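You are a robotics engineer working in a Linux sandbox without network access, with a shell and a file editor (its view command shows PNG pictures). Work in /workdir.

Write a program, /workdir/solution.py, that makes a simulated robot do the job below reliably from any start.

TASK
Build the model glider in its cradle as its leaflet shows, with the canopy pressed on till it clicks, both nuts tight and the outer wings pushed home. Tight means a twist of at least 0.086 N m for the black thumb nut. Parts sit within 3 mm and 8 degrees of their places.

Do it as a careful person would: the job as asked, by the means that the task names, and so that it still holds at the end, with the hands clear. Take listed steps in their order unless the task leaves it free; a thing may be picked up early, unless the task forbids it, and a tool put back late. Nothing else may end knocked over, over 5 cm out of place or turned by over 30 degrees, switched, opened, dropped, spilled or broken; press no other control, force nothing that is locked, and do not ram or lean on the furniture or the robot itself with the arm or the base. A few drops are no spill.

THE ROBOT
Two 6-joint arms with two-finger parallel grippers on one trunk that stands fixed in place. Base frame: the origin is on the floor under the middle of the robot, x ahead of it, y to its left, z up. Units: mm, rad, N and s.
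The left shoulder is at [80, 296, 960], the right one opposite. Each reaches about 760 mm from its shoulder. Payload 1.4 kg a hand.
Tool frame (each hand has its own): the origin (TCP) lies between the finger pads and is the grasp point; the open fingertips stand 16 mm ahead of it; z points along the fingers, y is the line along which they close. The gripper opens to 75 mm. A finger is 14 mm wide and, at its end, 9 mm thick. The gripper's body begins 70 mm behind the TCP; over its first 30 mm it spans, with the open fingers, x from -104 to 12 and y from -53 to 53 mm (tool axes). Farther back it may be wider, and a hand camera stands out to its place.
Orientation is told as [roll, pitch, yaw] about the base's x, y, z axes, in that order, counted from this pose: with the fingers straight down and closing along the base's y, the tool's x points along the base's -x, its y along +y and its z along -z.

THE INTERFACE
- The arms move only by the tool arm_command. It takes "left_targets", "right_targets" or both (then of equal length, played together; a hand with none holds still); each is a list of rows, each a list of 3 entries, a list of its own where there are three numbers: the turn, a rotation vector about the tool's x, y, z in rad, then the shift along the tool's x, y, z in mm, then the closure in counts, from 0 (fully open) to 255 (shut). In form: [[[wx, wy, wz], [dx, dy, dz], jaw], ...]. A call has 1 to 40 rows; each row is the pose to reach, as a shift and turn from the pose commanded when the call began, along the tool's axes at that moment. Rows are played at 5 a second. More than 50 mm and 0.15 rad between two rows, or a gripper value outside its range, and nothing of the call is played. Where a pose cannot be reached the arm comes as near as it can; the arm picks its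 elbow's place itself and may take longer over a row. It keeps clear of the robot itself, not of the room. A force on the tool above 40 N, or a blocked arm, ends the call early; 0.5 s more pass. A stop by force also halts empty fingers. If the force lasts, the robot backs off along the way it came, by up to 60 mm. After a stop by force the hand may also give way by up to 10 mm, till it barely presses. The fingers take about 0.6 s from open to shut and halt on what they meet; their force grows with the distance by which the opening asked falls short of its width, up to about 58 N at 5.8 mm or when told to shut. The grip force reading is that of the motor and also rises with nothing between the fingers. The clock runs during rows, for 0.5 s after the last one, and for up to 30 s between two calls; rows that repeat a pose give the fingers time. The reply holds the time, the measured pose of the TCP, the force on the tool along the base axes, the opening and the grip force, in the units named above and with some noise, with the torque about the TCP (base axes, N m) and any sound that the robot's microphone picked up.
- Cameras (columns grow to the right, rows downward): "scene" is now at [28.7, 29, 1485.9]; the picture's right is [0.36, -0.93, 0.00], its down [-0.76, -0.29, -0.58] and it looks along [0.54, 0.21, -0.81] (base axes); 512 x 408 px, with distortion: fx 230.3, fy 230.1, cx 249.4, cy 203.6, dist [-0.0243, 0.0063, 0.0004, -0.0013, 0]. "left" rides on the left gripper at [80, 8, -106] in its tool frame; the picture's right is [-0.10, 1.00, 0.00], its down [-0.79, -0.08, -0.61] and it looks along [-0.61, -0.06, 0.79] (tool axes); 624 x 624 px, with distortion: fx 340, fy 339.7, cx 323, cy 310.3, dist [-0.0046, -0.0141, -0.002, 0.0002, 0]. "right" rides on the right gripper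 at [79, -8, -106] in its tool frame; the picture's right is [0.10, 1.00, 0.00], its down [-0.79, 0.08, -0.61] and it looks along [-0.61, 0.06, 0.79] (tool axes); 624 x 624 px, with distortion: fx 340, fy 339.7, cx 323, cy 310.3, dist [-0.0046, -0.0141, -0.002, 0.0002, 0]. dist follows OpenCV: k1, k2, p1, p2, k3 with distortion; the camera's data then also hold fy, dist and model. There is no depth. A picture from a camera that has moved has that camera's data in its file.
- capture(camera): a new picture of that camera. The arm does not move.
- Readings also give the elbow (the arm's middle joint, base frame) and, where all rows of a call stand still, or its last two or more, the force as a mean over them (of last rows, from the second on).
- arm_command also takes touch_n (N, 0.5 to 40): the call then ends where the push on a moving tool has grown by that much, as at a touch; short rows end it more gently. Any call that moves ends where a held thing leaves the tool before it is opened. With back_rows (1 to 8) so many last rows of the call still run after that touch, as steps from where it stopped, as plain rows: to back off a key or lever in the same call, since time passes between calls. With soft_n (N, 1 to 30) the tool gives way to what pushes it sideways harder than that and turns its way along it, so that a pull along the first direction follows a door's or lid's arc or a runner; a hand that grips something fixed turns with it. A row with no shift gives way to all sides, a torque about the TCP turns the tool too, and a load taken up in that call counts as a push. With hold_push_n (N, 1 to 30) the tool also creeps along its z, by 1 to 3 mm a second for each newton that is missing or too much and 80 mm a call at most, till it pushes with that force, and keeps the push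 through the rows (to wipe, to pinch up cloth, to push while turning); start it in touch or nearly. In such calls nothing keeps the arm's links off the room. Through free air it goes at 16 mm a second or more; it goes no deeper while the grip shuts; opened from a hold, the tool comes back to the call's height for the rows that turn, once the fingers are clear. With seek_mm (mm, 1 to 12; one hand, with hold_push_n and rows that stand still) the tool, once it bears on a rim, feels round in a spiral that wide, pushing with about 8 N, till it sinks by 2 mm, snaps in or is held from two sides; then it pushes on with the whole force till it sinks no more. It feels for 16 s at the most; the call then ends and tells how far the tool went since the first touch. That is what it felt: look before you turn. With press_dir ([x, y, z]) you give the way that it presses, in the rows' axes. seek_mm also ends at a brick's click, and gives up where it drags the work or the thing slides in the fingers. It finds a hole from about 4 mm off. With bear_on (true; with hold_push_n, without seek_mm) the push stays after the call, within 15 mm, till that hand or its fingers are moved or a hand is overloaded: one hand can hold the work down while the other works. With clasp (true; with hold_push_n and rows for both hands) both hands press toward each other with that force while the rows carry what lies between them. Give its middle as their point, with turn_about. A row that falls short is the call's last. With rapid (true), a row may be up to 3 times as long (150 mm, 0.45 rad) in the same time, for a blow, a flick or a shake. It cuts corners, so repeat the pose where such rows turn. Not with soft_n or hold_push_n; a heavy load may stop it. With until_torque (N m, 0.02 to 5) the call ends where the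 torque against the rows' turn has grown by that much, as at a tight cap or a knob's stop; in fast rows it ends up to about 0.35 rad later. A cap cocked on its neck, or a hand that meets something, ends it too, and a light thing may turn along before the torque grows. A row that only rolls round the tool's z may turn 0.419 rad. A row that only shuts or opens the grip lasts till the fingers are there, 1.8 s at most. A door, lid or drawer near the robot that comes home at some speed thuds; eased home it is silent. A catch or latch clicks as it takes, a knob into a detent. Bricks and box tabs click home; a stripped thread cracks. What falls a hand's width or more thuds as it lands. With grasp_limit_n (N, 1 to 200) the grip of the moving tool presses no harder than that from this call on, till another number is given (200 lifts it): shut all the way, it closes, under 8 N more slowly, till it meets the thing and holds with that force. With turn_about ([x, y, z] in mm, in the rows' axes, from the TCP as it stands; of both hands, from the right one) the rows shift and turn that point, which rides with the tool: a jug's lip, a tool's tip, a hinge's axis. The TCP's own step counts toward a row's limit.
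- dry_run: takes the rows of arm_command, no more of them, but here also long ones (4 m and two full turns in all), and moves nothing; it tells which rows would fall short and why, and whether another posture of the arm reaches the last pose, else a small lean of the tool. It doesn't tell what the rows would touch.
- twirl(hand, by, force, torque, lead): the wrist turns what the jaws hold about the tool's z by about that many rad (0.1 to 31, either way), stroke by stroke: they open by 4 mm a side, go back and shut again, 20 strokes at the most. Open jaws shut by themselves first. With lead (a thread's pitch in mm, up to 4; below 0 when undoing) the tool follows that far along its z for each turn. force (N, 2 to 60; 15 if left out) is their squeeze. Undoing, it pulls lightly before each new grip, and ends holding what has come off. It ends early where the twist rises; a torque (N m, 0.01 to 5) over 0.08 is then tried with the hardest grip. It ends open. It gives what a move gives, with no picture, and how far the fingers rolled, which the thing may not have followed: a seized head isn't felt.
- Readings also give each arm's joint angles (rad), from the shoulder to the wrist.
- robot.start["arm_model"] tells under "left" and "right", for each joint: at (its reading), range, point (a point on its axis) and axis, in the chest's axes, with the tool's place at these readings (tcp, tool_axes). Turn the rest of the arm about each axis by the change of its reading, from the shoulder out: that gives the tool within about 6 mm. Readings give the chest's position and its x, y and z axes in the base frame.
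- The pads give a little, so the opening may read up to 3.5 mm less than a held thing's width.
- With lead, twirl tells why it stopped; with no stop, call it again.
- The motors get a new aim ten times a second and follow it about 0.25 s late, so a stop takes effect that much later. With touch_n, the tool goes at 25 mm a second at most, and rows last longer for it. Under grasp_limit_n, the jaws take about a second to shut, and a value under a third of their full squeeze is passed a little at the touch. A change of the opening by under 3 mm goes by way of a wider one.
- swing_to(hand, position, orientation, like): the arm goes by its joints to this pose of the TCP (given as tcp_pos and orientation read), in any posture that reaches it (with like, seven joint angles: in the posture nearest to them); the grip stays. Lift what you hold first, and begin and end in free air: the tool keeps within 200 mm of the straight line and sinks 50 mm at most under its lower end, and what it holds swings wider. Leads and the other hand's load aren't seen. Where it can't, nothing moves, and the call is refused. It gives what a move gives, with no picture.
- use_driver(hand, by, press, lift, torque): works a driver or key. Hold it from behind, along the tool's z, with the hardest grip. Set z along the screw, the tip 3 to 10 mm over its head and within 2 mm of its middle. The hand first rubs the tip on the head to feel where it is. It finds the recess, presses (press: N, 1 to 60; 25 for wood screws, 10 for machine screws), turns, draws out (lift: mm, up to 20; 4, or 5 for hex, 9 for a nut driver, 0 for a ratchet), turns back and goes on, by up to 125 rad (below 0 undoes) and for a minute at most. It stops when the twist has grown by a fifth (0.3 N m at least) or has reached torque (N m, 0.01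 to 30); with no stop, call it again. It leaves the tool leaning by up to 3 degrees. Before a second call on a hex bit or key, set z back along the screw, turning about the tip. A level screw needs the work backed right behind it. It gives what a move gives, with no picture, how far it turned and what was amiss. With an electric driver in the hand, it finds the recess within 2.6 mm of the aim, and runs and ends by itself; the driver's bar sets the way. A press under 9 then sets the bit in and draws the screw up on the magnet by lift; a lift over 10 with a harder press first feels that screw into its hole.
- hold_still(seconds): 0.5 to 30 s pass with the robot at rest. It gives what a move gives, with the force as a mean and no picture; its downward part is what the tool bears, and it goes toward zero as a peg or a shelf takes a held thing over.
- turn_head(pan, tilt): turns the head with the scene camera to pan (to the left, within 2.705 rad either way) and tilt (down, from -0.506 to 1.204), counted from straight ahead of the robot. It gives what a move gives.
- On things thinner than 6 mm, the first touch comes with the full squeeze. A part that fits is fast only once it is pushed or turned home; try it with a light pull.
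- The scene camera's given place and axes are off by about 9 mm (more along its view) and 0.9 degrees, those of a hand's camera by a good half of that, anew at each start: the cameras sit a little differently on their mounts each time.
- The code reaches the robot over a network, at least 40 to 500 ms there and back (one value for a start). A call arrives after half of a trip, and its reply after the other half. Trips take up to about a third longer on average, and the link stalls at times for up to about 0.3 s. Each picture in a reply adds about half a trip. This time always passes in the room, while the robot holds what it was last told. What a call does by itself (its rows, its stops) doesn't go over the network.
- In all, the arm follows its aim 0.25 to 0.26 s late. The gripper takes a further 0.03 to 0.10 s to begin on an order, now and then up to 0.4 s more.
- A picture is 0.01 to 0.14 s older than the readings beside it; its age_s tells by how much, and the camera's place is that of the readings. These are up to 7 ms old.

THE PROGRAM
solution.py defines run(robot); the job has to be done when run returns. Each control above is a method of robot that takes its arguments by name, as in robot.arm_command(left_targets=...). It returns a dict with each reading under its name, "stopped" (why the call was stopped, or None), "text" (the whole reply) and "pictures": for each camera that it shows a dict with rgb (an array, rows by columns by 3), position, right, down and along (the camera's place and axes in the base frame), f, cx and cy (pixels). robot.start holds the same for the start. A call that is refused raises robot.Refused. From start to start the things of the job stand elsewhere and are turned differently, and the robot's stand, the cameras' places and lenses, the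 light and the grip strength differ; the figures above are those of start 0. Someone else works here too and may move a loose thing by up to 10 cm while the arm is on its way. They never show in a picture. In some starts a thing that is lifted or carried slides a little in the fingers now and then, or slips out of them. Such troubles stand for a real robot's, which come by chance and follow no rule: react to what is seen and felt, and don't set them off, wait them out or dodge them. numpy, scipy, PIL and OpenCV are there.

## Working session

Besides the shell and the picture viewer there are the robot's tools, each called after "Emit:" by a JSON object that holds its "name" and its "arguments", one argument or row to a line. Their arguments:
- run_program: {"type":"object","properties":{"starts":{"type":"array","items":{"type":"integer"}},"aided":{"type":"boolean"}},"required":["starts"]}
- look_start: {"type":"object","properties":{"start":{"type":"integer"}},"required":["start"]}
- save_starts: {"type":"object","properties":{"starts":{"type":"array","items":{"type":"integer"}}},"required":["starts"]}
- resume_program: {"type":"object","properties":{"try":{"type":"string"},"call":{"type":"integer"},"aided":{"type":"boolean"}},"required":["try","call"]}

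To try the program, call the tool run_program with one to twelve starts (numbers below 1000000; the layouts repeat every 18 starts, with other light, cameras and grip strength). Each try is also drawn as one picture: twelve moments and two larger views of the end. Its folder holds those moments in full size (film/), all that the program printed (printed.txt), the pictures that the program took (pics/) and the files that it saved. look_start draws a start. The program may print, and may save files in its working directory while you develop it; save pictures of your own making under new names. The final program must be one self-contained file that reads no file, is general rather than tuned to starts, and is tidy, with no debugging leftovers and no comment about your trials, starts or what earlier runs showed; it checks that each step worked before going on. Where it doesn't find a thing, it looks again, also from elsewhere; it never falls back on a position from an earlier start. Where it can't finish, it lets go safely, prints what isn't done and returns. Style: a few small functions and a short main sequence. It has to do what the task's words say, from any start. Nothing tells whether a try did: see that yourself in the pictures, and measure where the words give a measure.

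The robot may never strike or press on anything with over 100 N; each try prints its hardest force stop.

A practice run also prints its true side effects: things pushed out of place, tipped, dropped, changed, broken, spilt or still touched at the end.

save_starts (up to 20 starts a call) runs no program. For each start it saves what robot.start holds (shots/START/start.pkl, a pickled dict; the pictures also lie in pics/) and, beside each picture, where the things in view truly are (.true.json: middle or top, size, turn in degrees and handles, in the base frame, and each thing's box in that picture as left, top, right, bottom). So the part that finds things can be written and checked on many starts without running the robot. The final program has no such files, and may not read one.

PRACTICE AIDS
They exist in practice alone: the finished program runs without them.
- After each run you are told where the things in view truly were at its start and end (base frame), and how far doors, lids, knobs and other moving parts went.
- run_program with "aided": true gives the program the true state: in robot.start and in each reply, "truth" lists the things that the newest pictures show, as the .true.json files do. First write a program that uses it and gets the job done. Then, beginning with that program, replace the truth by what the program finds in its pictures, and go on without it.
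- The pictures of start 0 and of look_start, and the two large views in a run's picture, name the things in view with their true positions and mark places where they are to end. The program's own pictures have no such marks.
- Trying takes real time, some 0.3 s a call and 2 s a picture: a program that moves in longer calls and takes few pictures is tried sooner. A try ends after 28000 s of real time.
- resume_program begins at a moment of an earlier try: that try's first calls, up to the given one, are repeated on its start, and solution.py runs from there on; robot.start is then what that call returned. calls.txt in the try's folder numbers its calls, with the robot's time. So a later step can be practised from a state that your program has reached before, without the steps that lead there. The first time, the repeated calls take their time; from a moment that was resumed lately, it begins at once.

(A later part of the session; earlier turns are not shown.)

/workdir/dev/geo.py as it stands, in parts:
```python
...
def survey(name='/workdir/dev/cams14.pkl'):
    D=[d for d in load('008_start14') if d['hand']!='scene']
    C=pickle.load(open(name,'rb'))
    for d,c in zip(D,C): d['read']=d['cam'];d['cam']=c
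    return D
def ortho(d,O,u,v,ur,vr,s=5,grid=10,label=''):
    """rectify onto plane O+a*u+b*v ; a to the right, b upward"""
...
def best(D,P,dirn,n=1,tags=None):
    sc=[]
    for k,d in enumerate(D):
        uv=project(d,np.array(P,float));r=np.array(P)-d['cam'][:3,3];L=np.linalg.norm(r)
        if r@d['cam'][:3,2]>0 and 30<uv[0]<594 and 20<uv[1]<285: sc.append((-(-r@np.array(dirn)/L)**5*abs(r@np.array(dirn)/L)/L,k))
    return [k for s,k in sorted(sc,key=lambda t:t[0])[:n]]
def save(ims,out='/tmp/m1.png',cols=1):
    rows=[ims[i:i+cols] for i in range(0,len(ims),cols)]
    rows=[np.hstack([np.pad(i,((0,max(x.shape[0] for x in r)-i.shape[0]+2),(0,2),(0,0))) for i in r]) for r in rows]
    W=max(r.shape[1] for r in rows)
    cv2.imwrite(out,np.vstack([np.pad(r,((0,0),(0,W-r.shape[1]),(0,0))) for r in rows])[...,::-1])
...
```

View /tmp/m1.png

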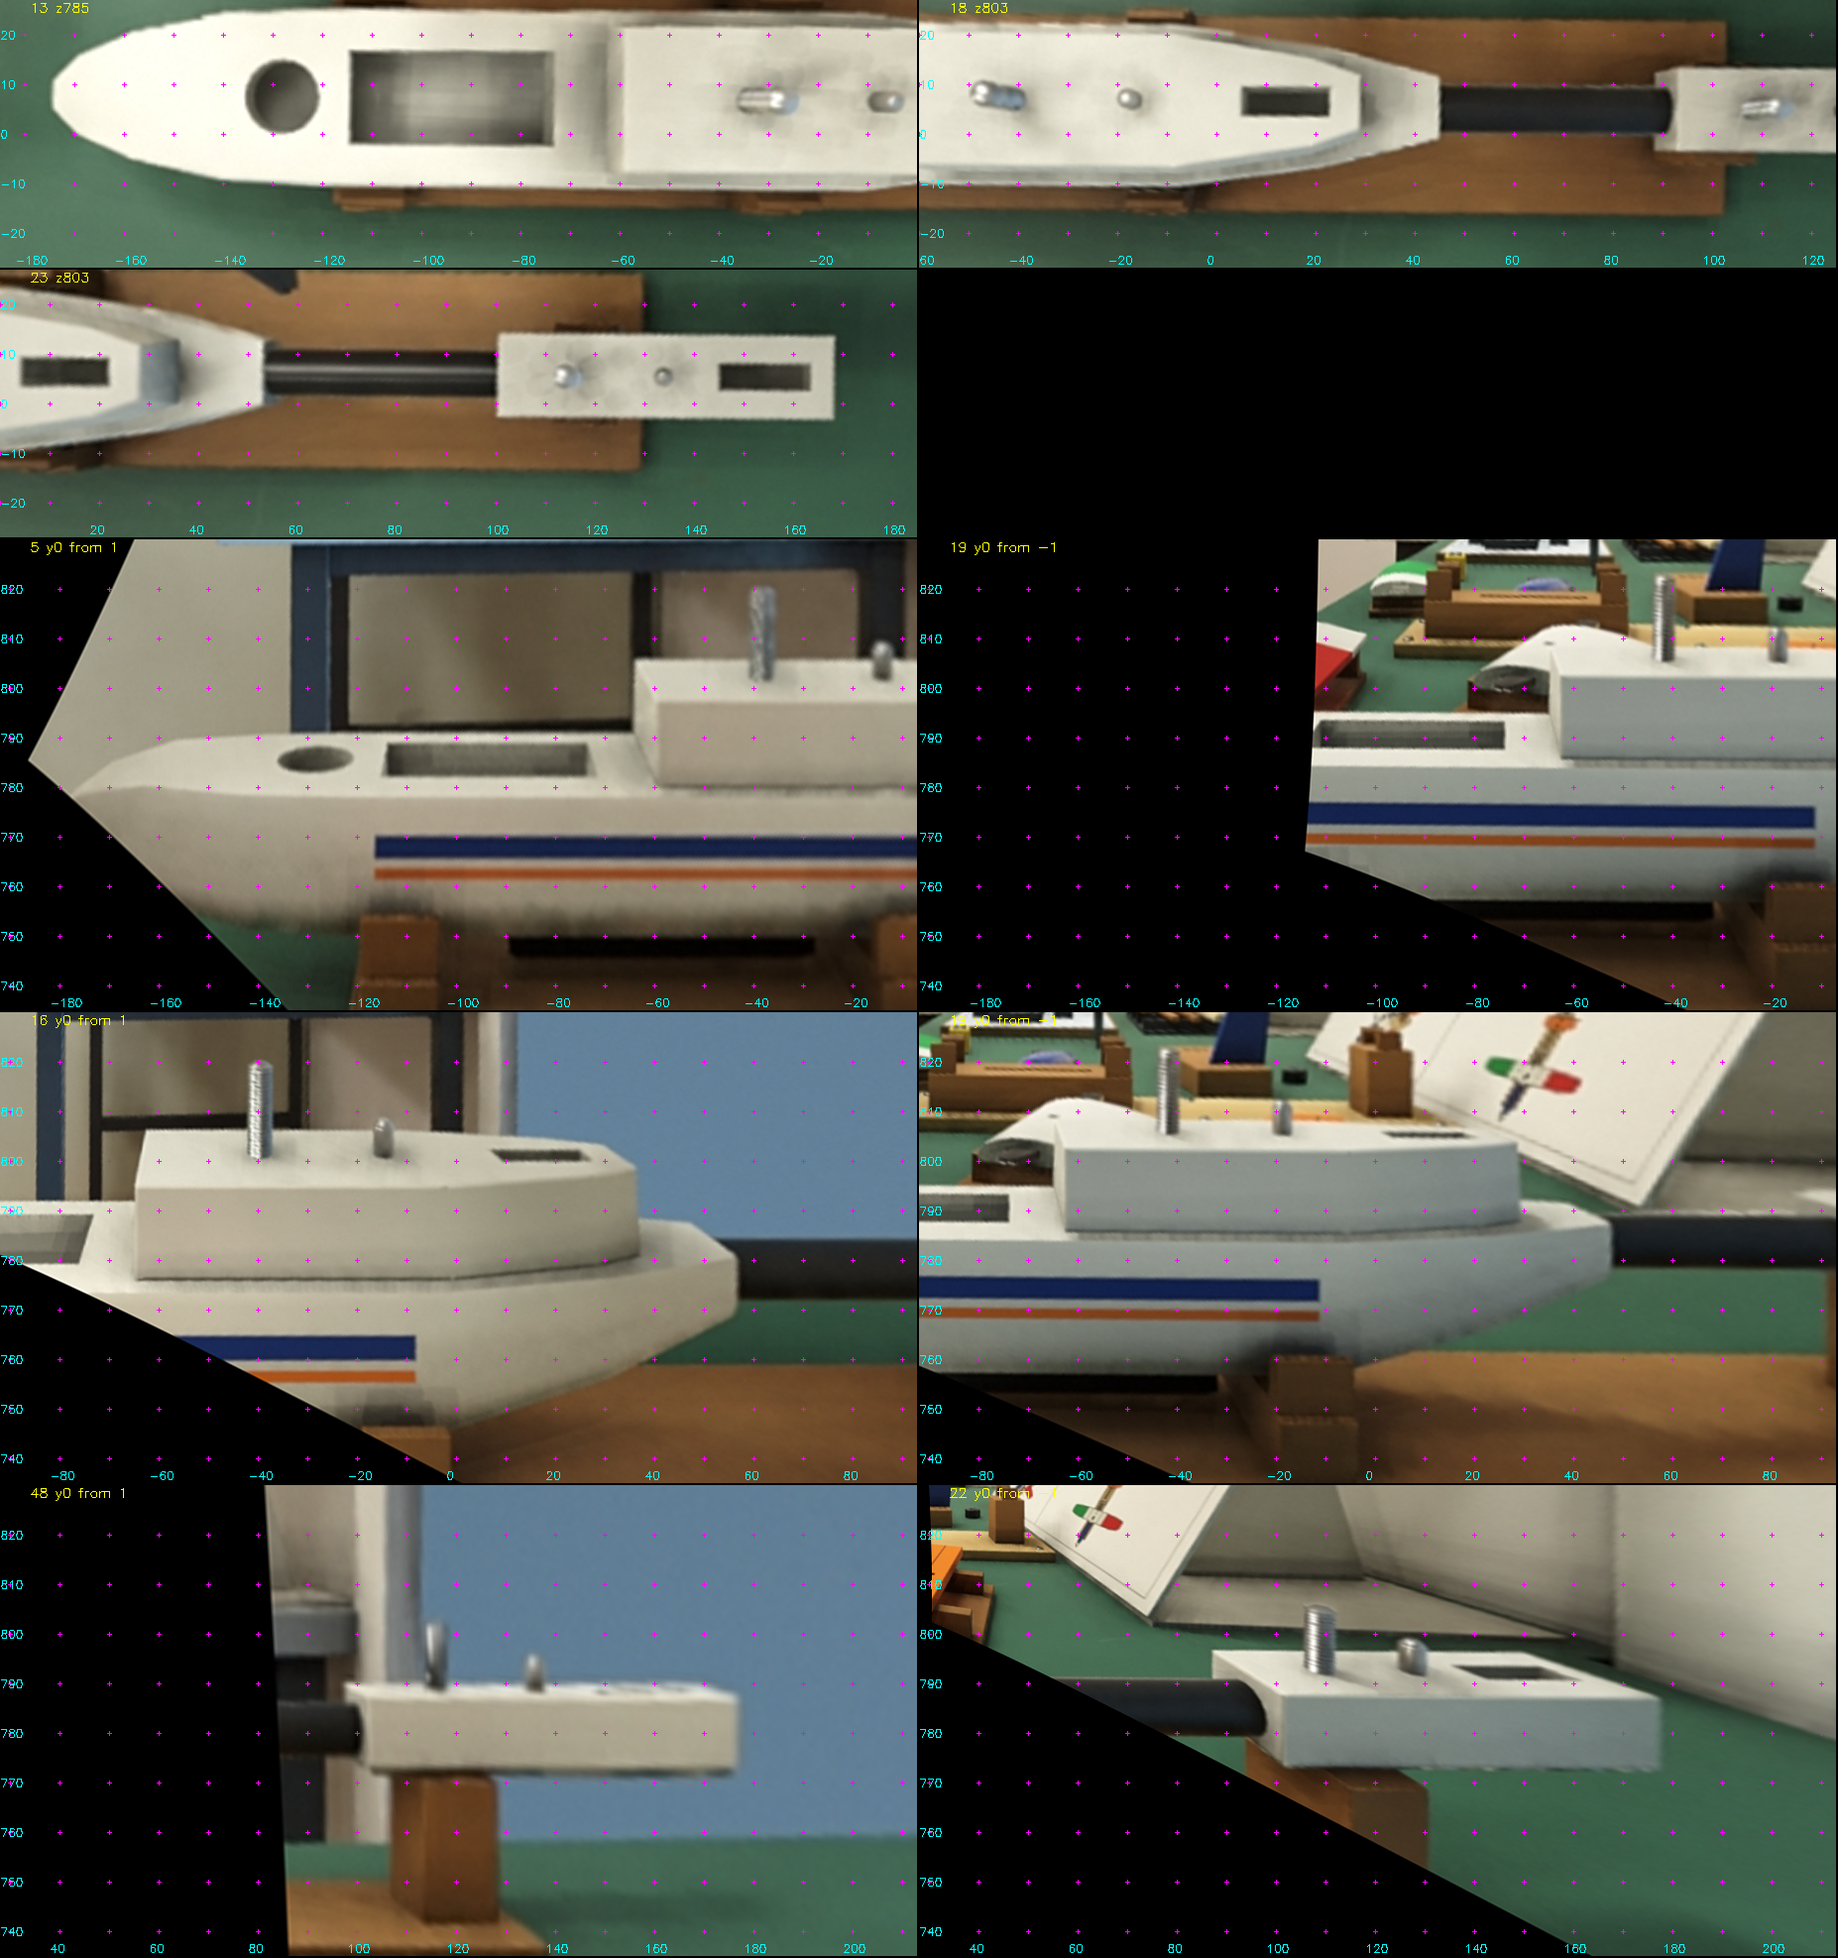

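```bash
cd /workdir; python3 - <<'EOF'
import sys; sys.path.insert(0,'/workdir/dev')
from geo import *
D=survey()
z=np.array([0,0,1.])
def fr(x,y,a): a=np.radians(a);u=np.array([np.cos(a),np.sin(a),0]);return np.array([x,y,0.]),u,np.array([-u[1],u[0],0])
ims=[]
O,u,v=fr(380,-193,-15)
k=best(D,O+z*765,z,1)[0];ims.append(ortho(D[k],O+z*765,-v,u,(-80,80),(-45,40),s=5,label=f'{k} centre z765'))
O2,u,v=fr(464,-216,-15)
k=best(D,O2+z*765,z,1)[0];ims.append(ortho(D[k],O2+z*764,-v,u,(-80,80),(-40,45),s=5,label=f'{k} tail z764'))
for sg in (1,-1):
    k=best(D,O+z*763+v*sg*45,v*sg*.95+z*.3,1)[0];ims.append(ortho(D[k],O+v*sg*45,u,z,(-50,110),(738,780),s=5,label=f'{k} centre y45*{sg}'))
O,u,v=fr(257,-231,4)
k=best(D,O+z*765,z,1)[0];ims.append(ortho(D[k],O+z*762,-v,u,(-95,95),(-40,40),s=4.2,label=f'{k} red z762'))
O,u,v=fr(263,89,9)
k=best(D,O+z*765,z,1)[0];ims.append(ortho(D[k],O+z*762,-v,u,(-95,95),(-40,40),s=4.2,label=f'{k} green z762'))
O,u,v=fr(257,-231,4)
k=best(D,O+z*763+v*85,v*.95+z*.3,1)[0];ims.append(ortho(D[k],O+v*85,u,z,(-50,50),(738,780),s=8,label=f'{k} red root'))
O,u,v=fr(263,89,9)
k=best(D,O+z*763-v*85,-v*.95+z*.3,1)[0];ims.append(ortho(D[k],O-v*85,u,z,(-50,50),(738,780),s=8,label=f'{k} green root'))
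k=best(D,O+z*763,-u*.95+z*.3,1)[0];ims.append(ortho(D[k],O-u*27,-v,z,(-95,95),(735,780),s=4.2,label=f'{k} green front'))
O,u,v=fr(349,-67.5,-.4)
k=best(D,O+z*763,v*.95+z*.3,1)[0];ims.append(ortho(D[k],O+v*24,u,z,(-75,85),(735,790),s=5,label=f'{k} cradle y24'))
k=best(D,O+z*763+u*200,-v*.95+z*.3,1)[0];ims.append(ortho(D[k],O-v*14,u,z,(130,240),(735,810),s=5,label=f'{k} cradle y-14'))
k=best(D,O+z*763-u*60,-u*.95+z*.3,1)[0];ims.append(ortho(D[k],O-u*57,v,z,(-45,45),(735,810),s=5,label=f'{k} cradle x-57'))
save(ims,cols=2)
EOF
```

```text
(no output)
```

View /tmp/m1.png

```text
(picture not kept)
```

```bash
cd /workdir; python3 - <<'EOF'
import sys; sys.path.insert(0,'/workdir/dev')
from geo import *
D=survey()
z=np.array([0,0,1.])
def fr(x,y,a): a=np.radians(a);u=np.array([np.cos(a),np.sin(a),0]);return np.array([x,y,0.]),u,np.array([-u[1],u[0],0])
ims=[]
O,u,v=fr(410,271,176+90)
k=best(D,O+z*785,z,1)[0];ims.append(ortho(D[k],O+z*788,u,v,(-40,40),(-35,35),s=6,label=f'{k} pod z788'))
for sg in (1,-1):
  k=best(D,O+z*770,v*sg*.95+z*.3,1)[0];ims.append(ortho(D[k],O,u,z,(-40,40),(735,805),s=6,label=f'{k} pod y0 {sg}'))
k=best(D,O+z*770,u*.95+z*.3,1)[0];ims.append(ortho(D[k],O,v,z,(-35,35),(735,805),s=6,label=f'{k} pod x0'))
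O,u,v=fr(496,38,6)
for sg in (1,-1):
  k=best(D,O+z*780,v*sg*.95+z*.3,1)[0];ims.append(ortho(D[k],O+v*sg*3,u,z,(-40,40),(740,825),s=6,label=f'{k} fin y3 {sg}'))
k=best(D,O+z*760+v*70,z,1)[0];ims.append(ortho(D[k],O+z*760,u,v,(-45,35),(20,105),s=6,label=f'{k} holder z760'))
O,u,v=fr(357,161,0)
k=best(D,O+z*750,z,1)[0];a=ortho(D[k],O+z*751,u,v,(-16,16),(-16,16),s=7.5,label=f'{k} nut z751')
k=best(D,O+z*750,-u*.9+z*.3,1)[0];b=ortho(D[k],O,v,z,(-16,16),(730,762),s=7.5,label=f'{k} nut x0')
O,u,v=fr(412,-18,0)
k=best(D,O+z*750,z,1)[0];c=ortho(D[k],O+z*764,u,v,(-16,16),(-16,16),s=7.5,label=f'{k} w z764')
k=best(D,O+z*750,v*.9+z*.3,1)[0];e=ortho(D[k],O,u,z,(-16,16),(735,767),s=7.5,label=f'{k} w')
ims.append(np.vstack([np.hstack([a,b]),np.hstack([c,e])]))
O,u,v=fr(359,57,-16+90)
k=best(D,O+z*750,z,1)[0];ims.append(ortho(D[k],O+z*746,u,v,(-52,52),(-27,27),s=4.6,label=f'{k} canopy z746'))
for sg in (1,-1):
  k=best(D,O+z*750,v*sg*.95+z*.3,1)[0];ims.append(ortho(D[k],O,u,z,(-52,52),(725,779),s=4.6,label=f'{k} canopy y0 {sg}'))
O,u,v=fr(278,230,5+90)
k=best(D,O+z*750,v*.7+z*.5,1)[0];ims.append(ortho(D[k],O+v*9,u,z,(-30,30),(735,778),s=6,label=f'{k} batt y9'))
save(ims,'/tmp/m2.png',cols=4)
EOF
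```

```text
(no output)
```

View /tmp/m2.png

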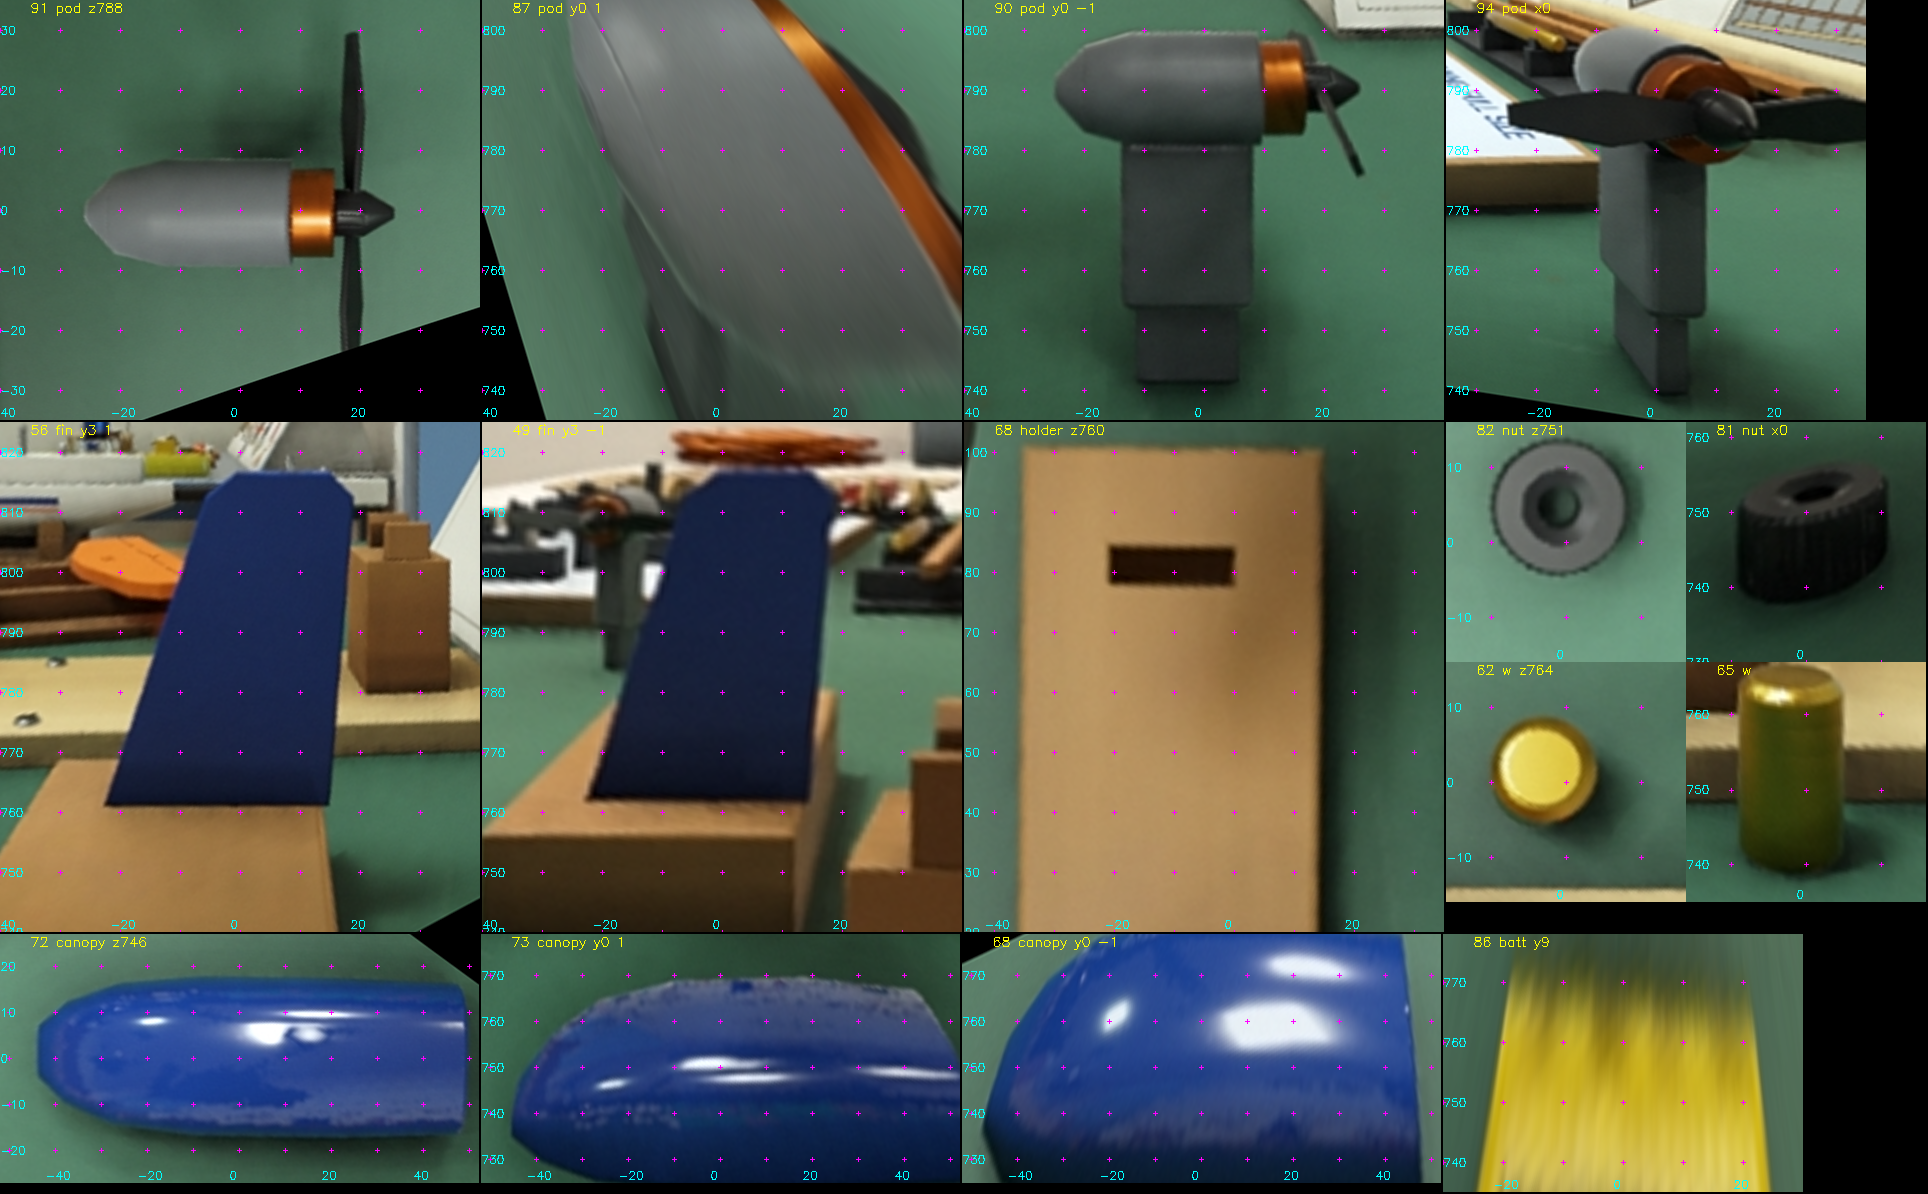

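```bash
cd /workdir
python3 - <<'EOF'
import sys; sys.path.insert(0,'/workdir/dev')
from geo import *
D=survey()
B=np.array([np.sin(np.radians(37.5)),0,np.cos(np.radians(37.5))]);O=np.array([582,-10,742.]);n=np.array([-B[2],0,B[0]]);u=np.array([0,-1,0.])
ims=[]
for (a0,a1,b0,b1) in ((-190,0,10,120),(0,190,10,120),(-190,0,115,290),(0,190,115,290)):
    P=O+u*(a0+a1)/2+B*(b0+b1)/2
    k=best(D,P,n,1)[0];ims.append(ortho(D[k],O,u,B,(a0,a1),(b0,b1),s=4.5,grid=0,label=str(k)))
save(ims[2:]+ims[:2],cols=2)
EOF
```

```text
(no output)
```

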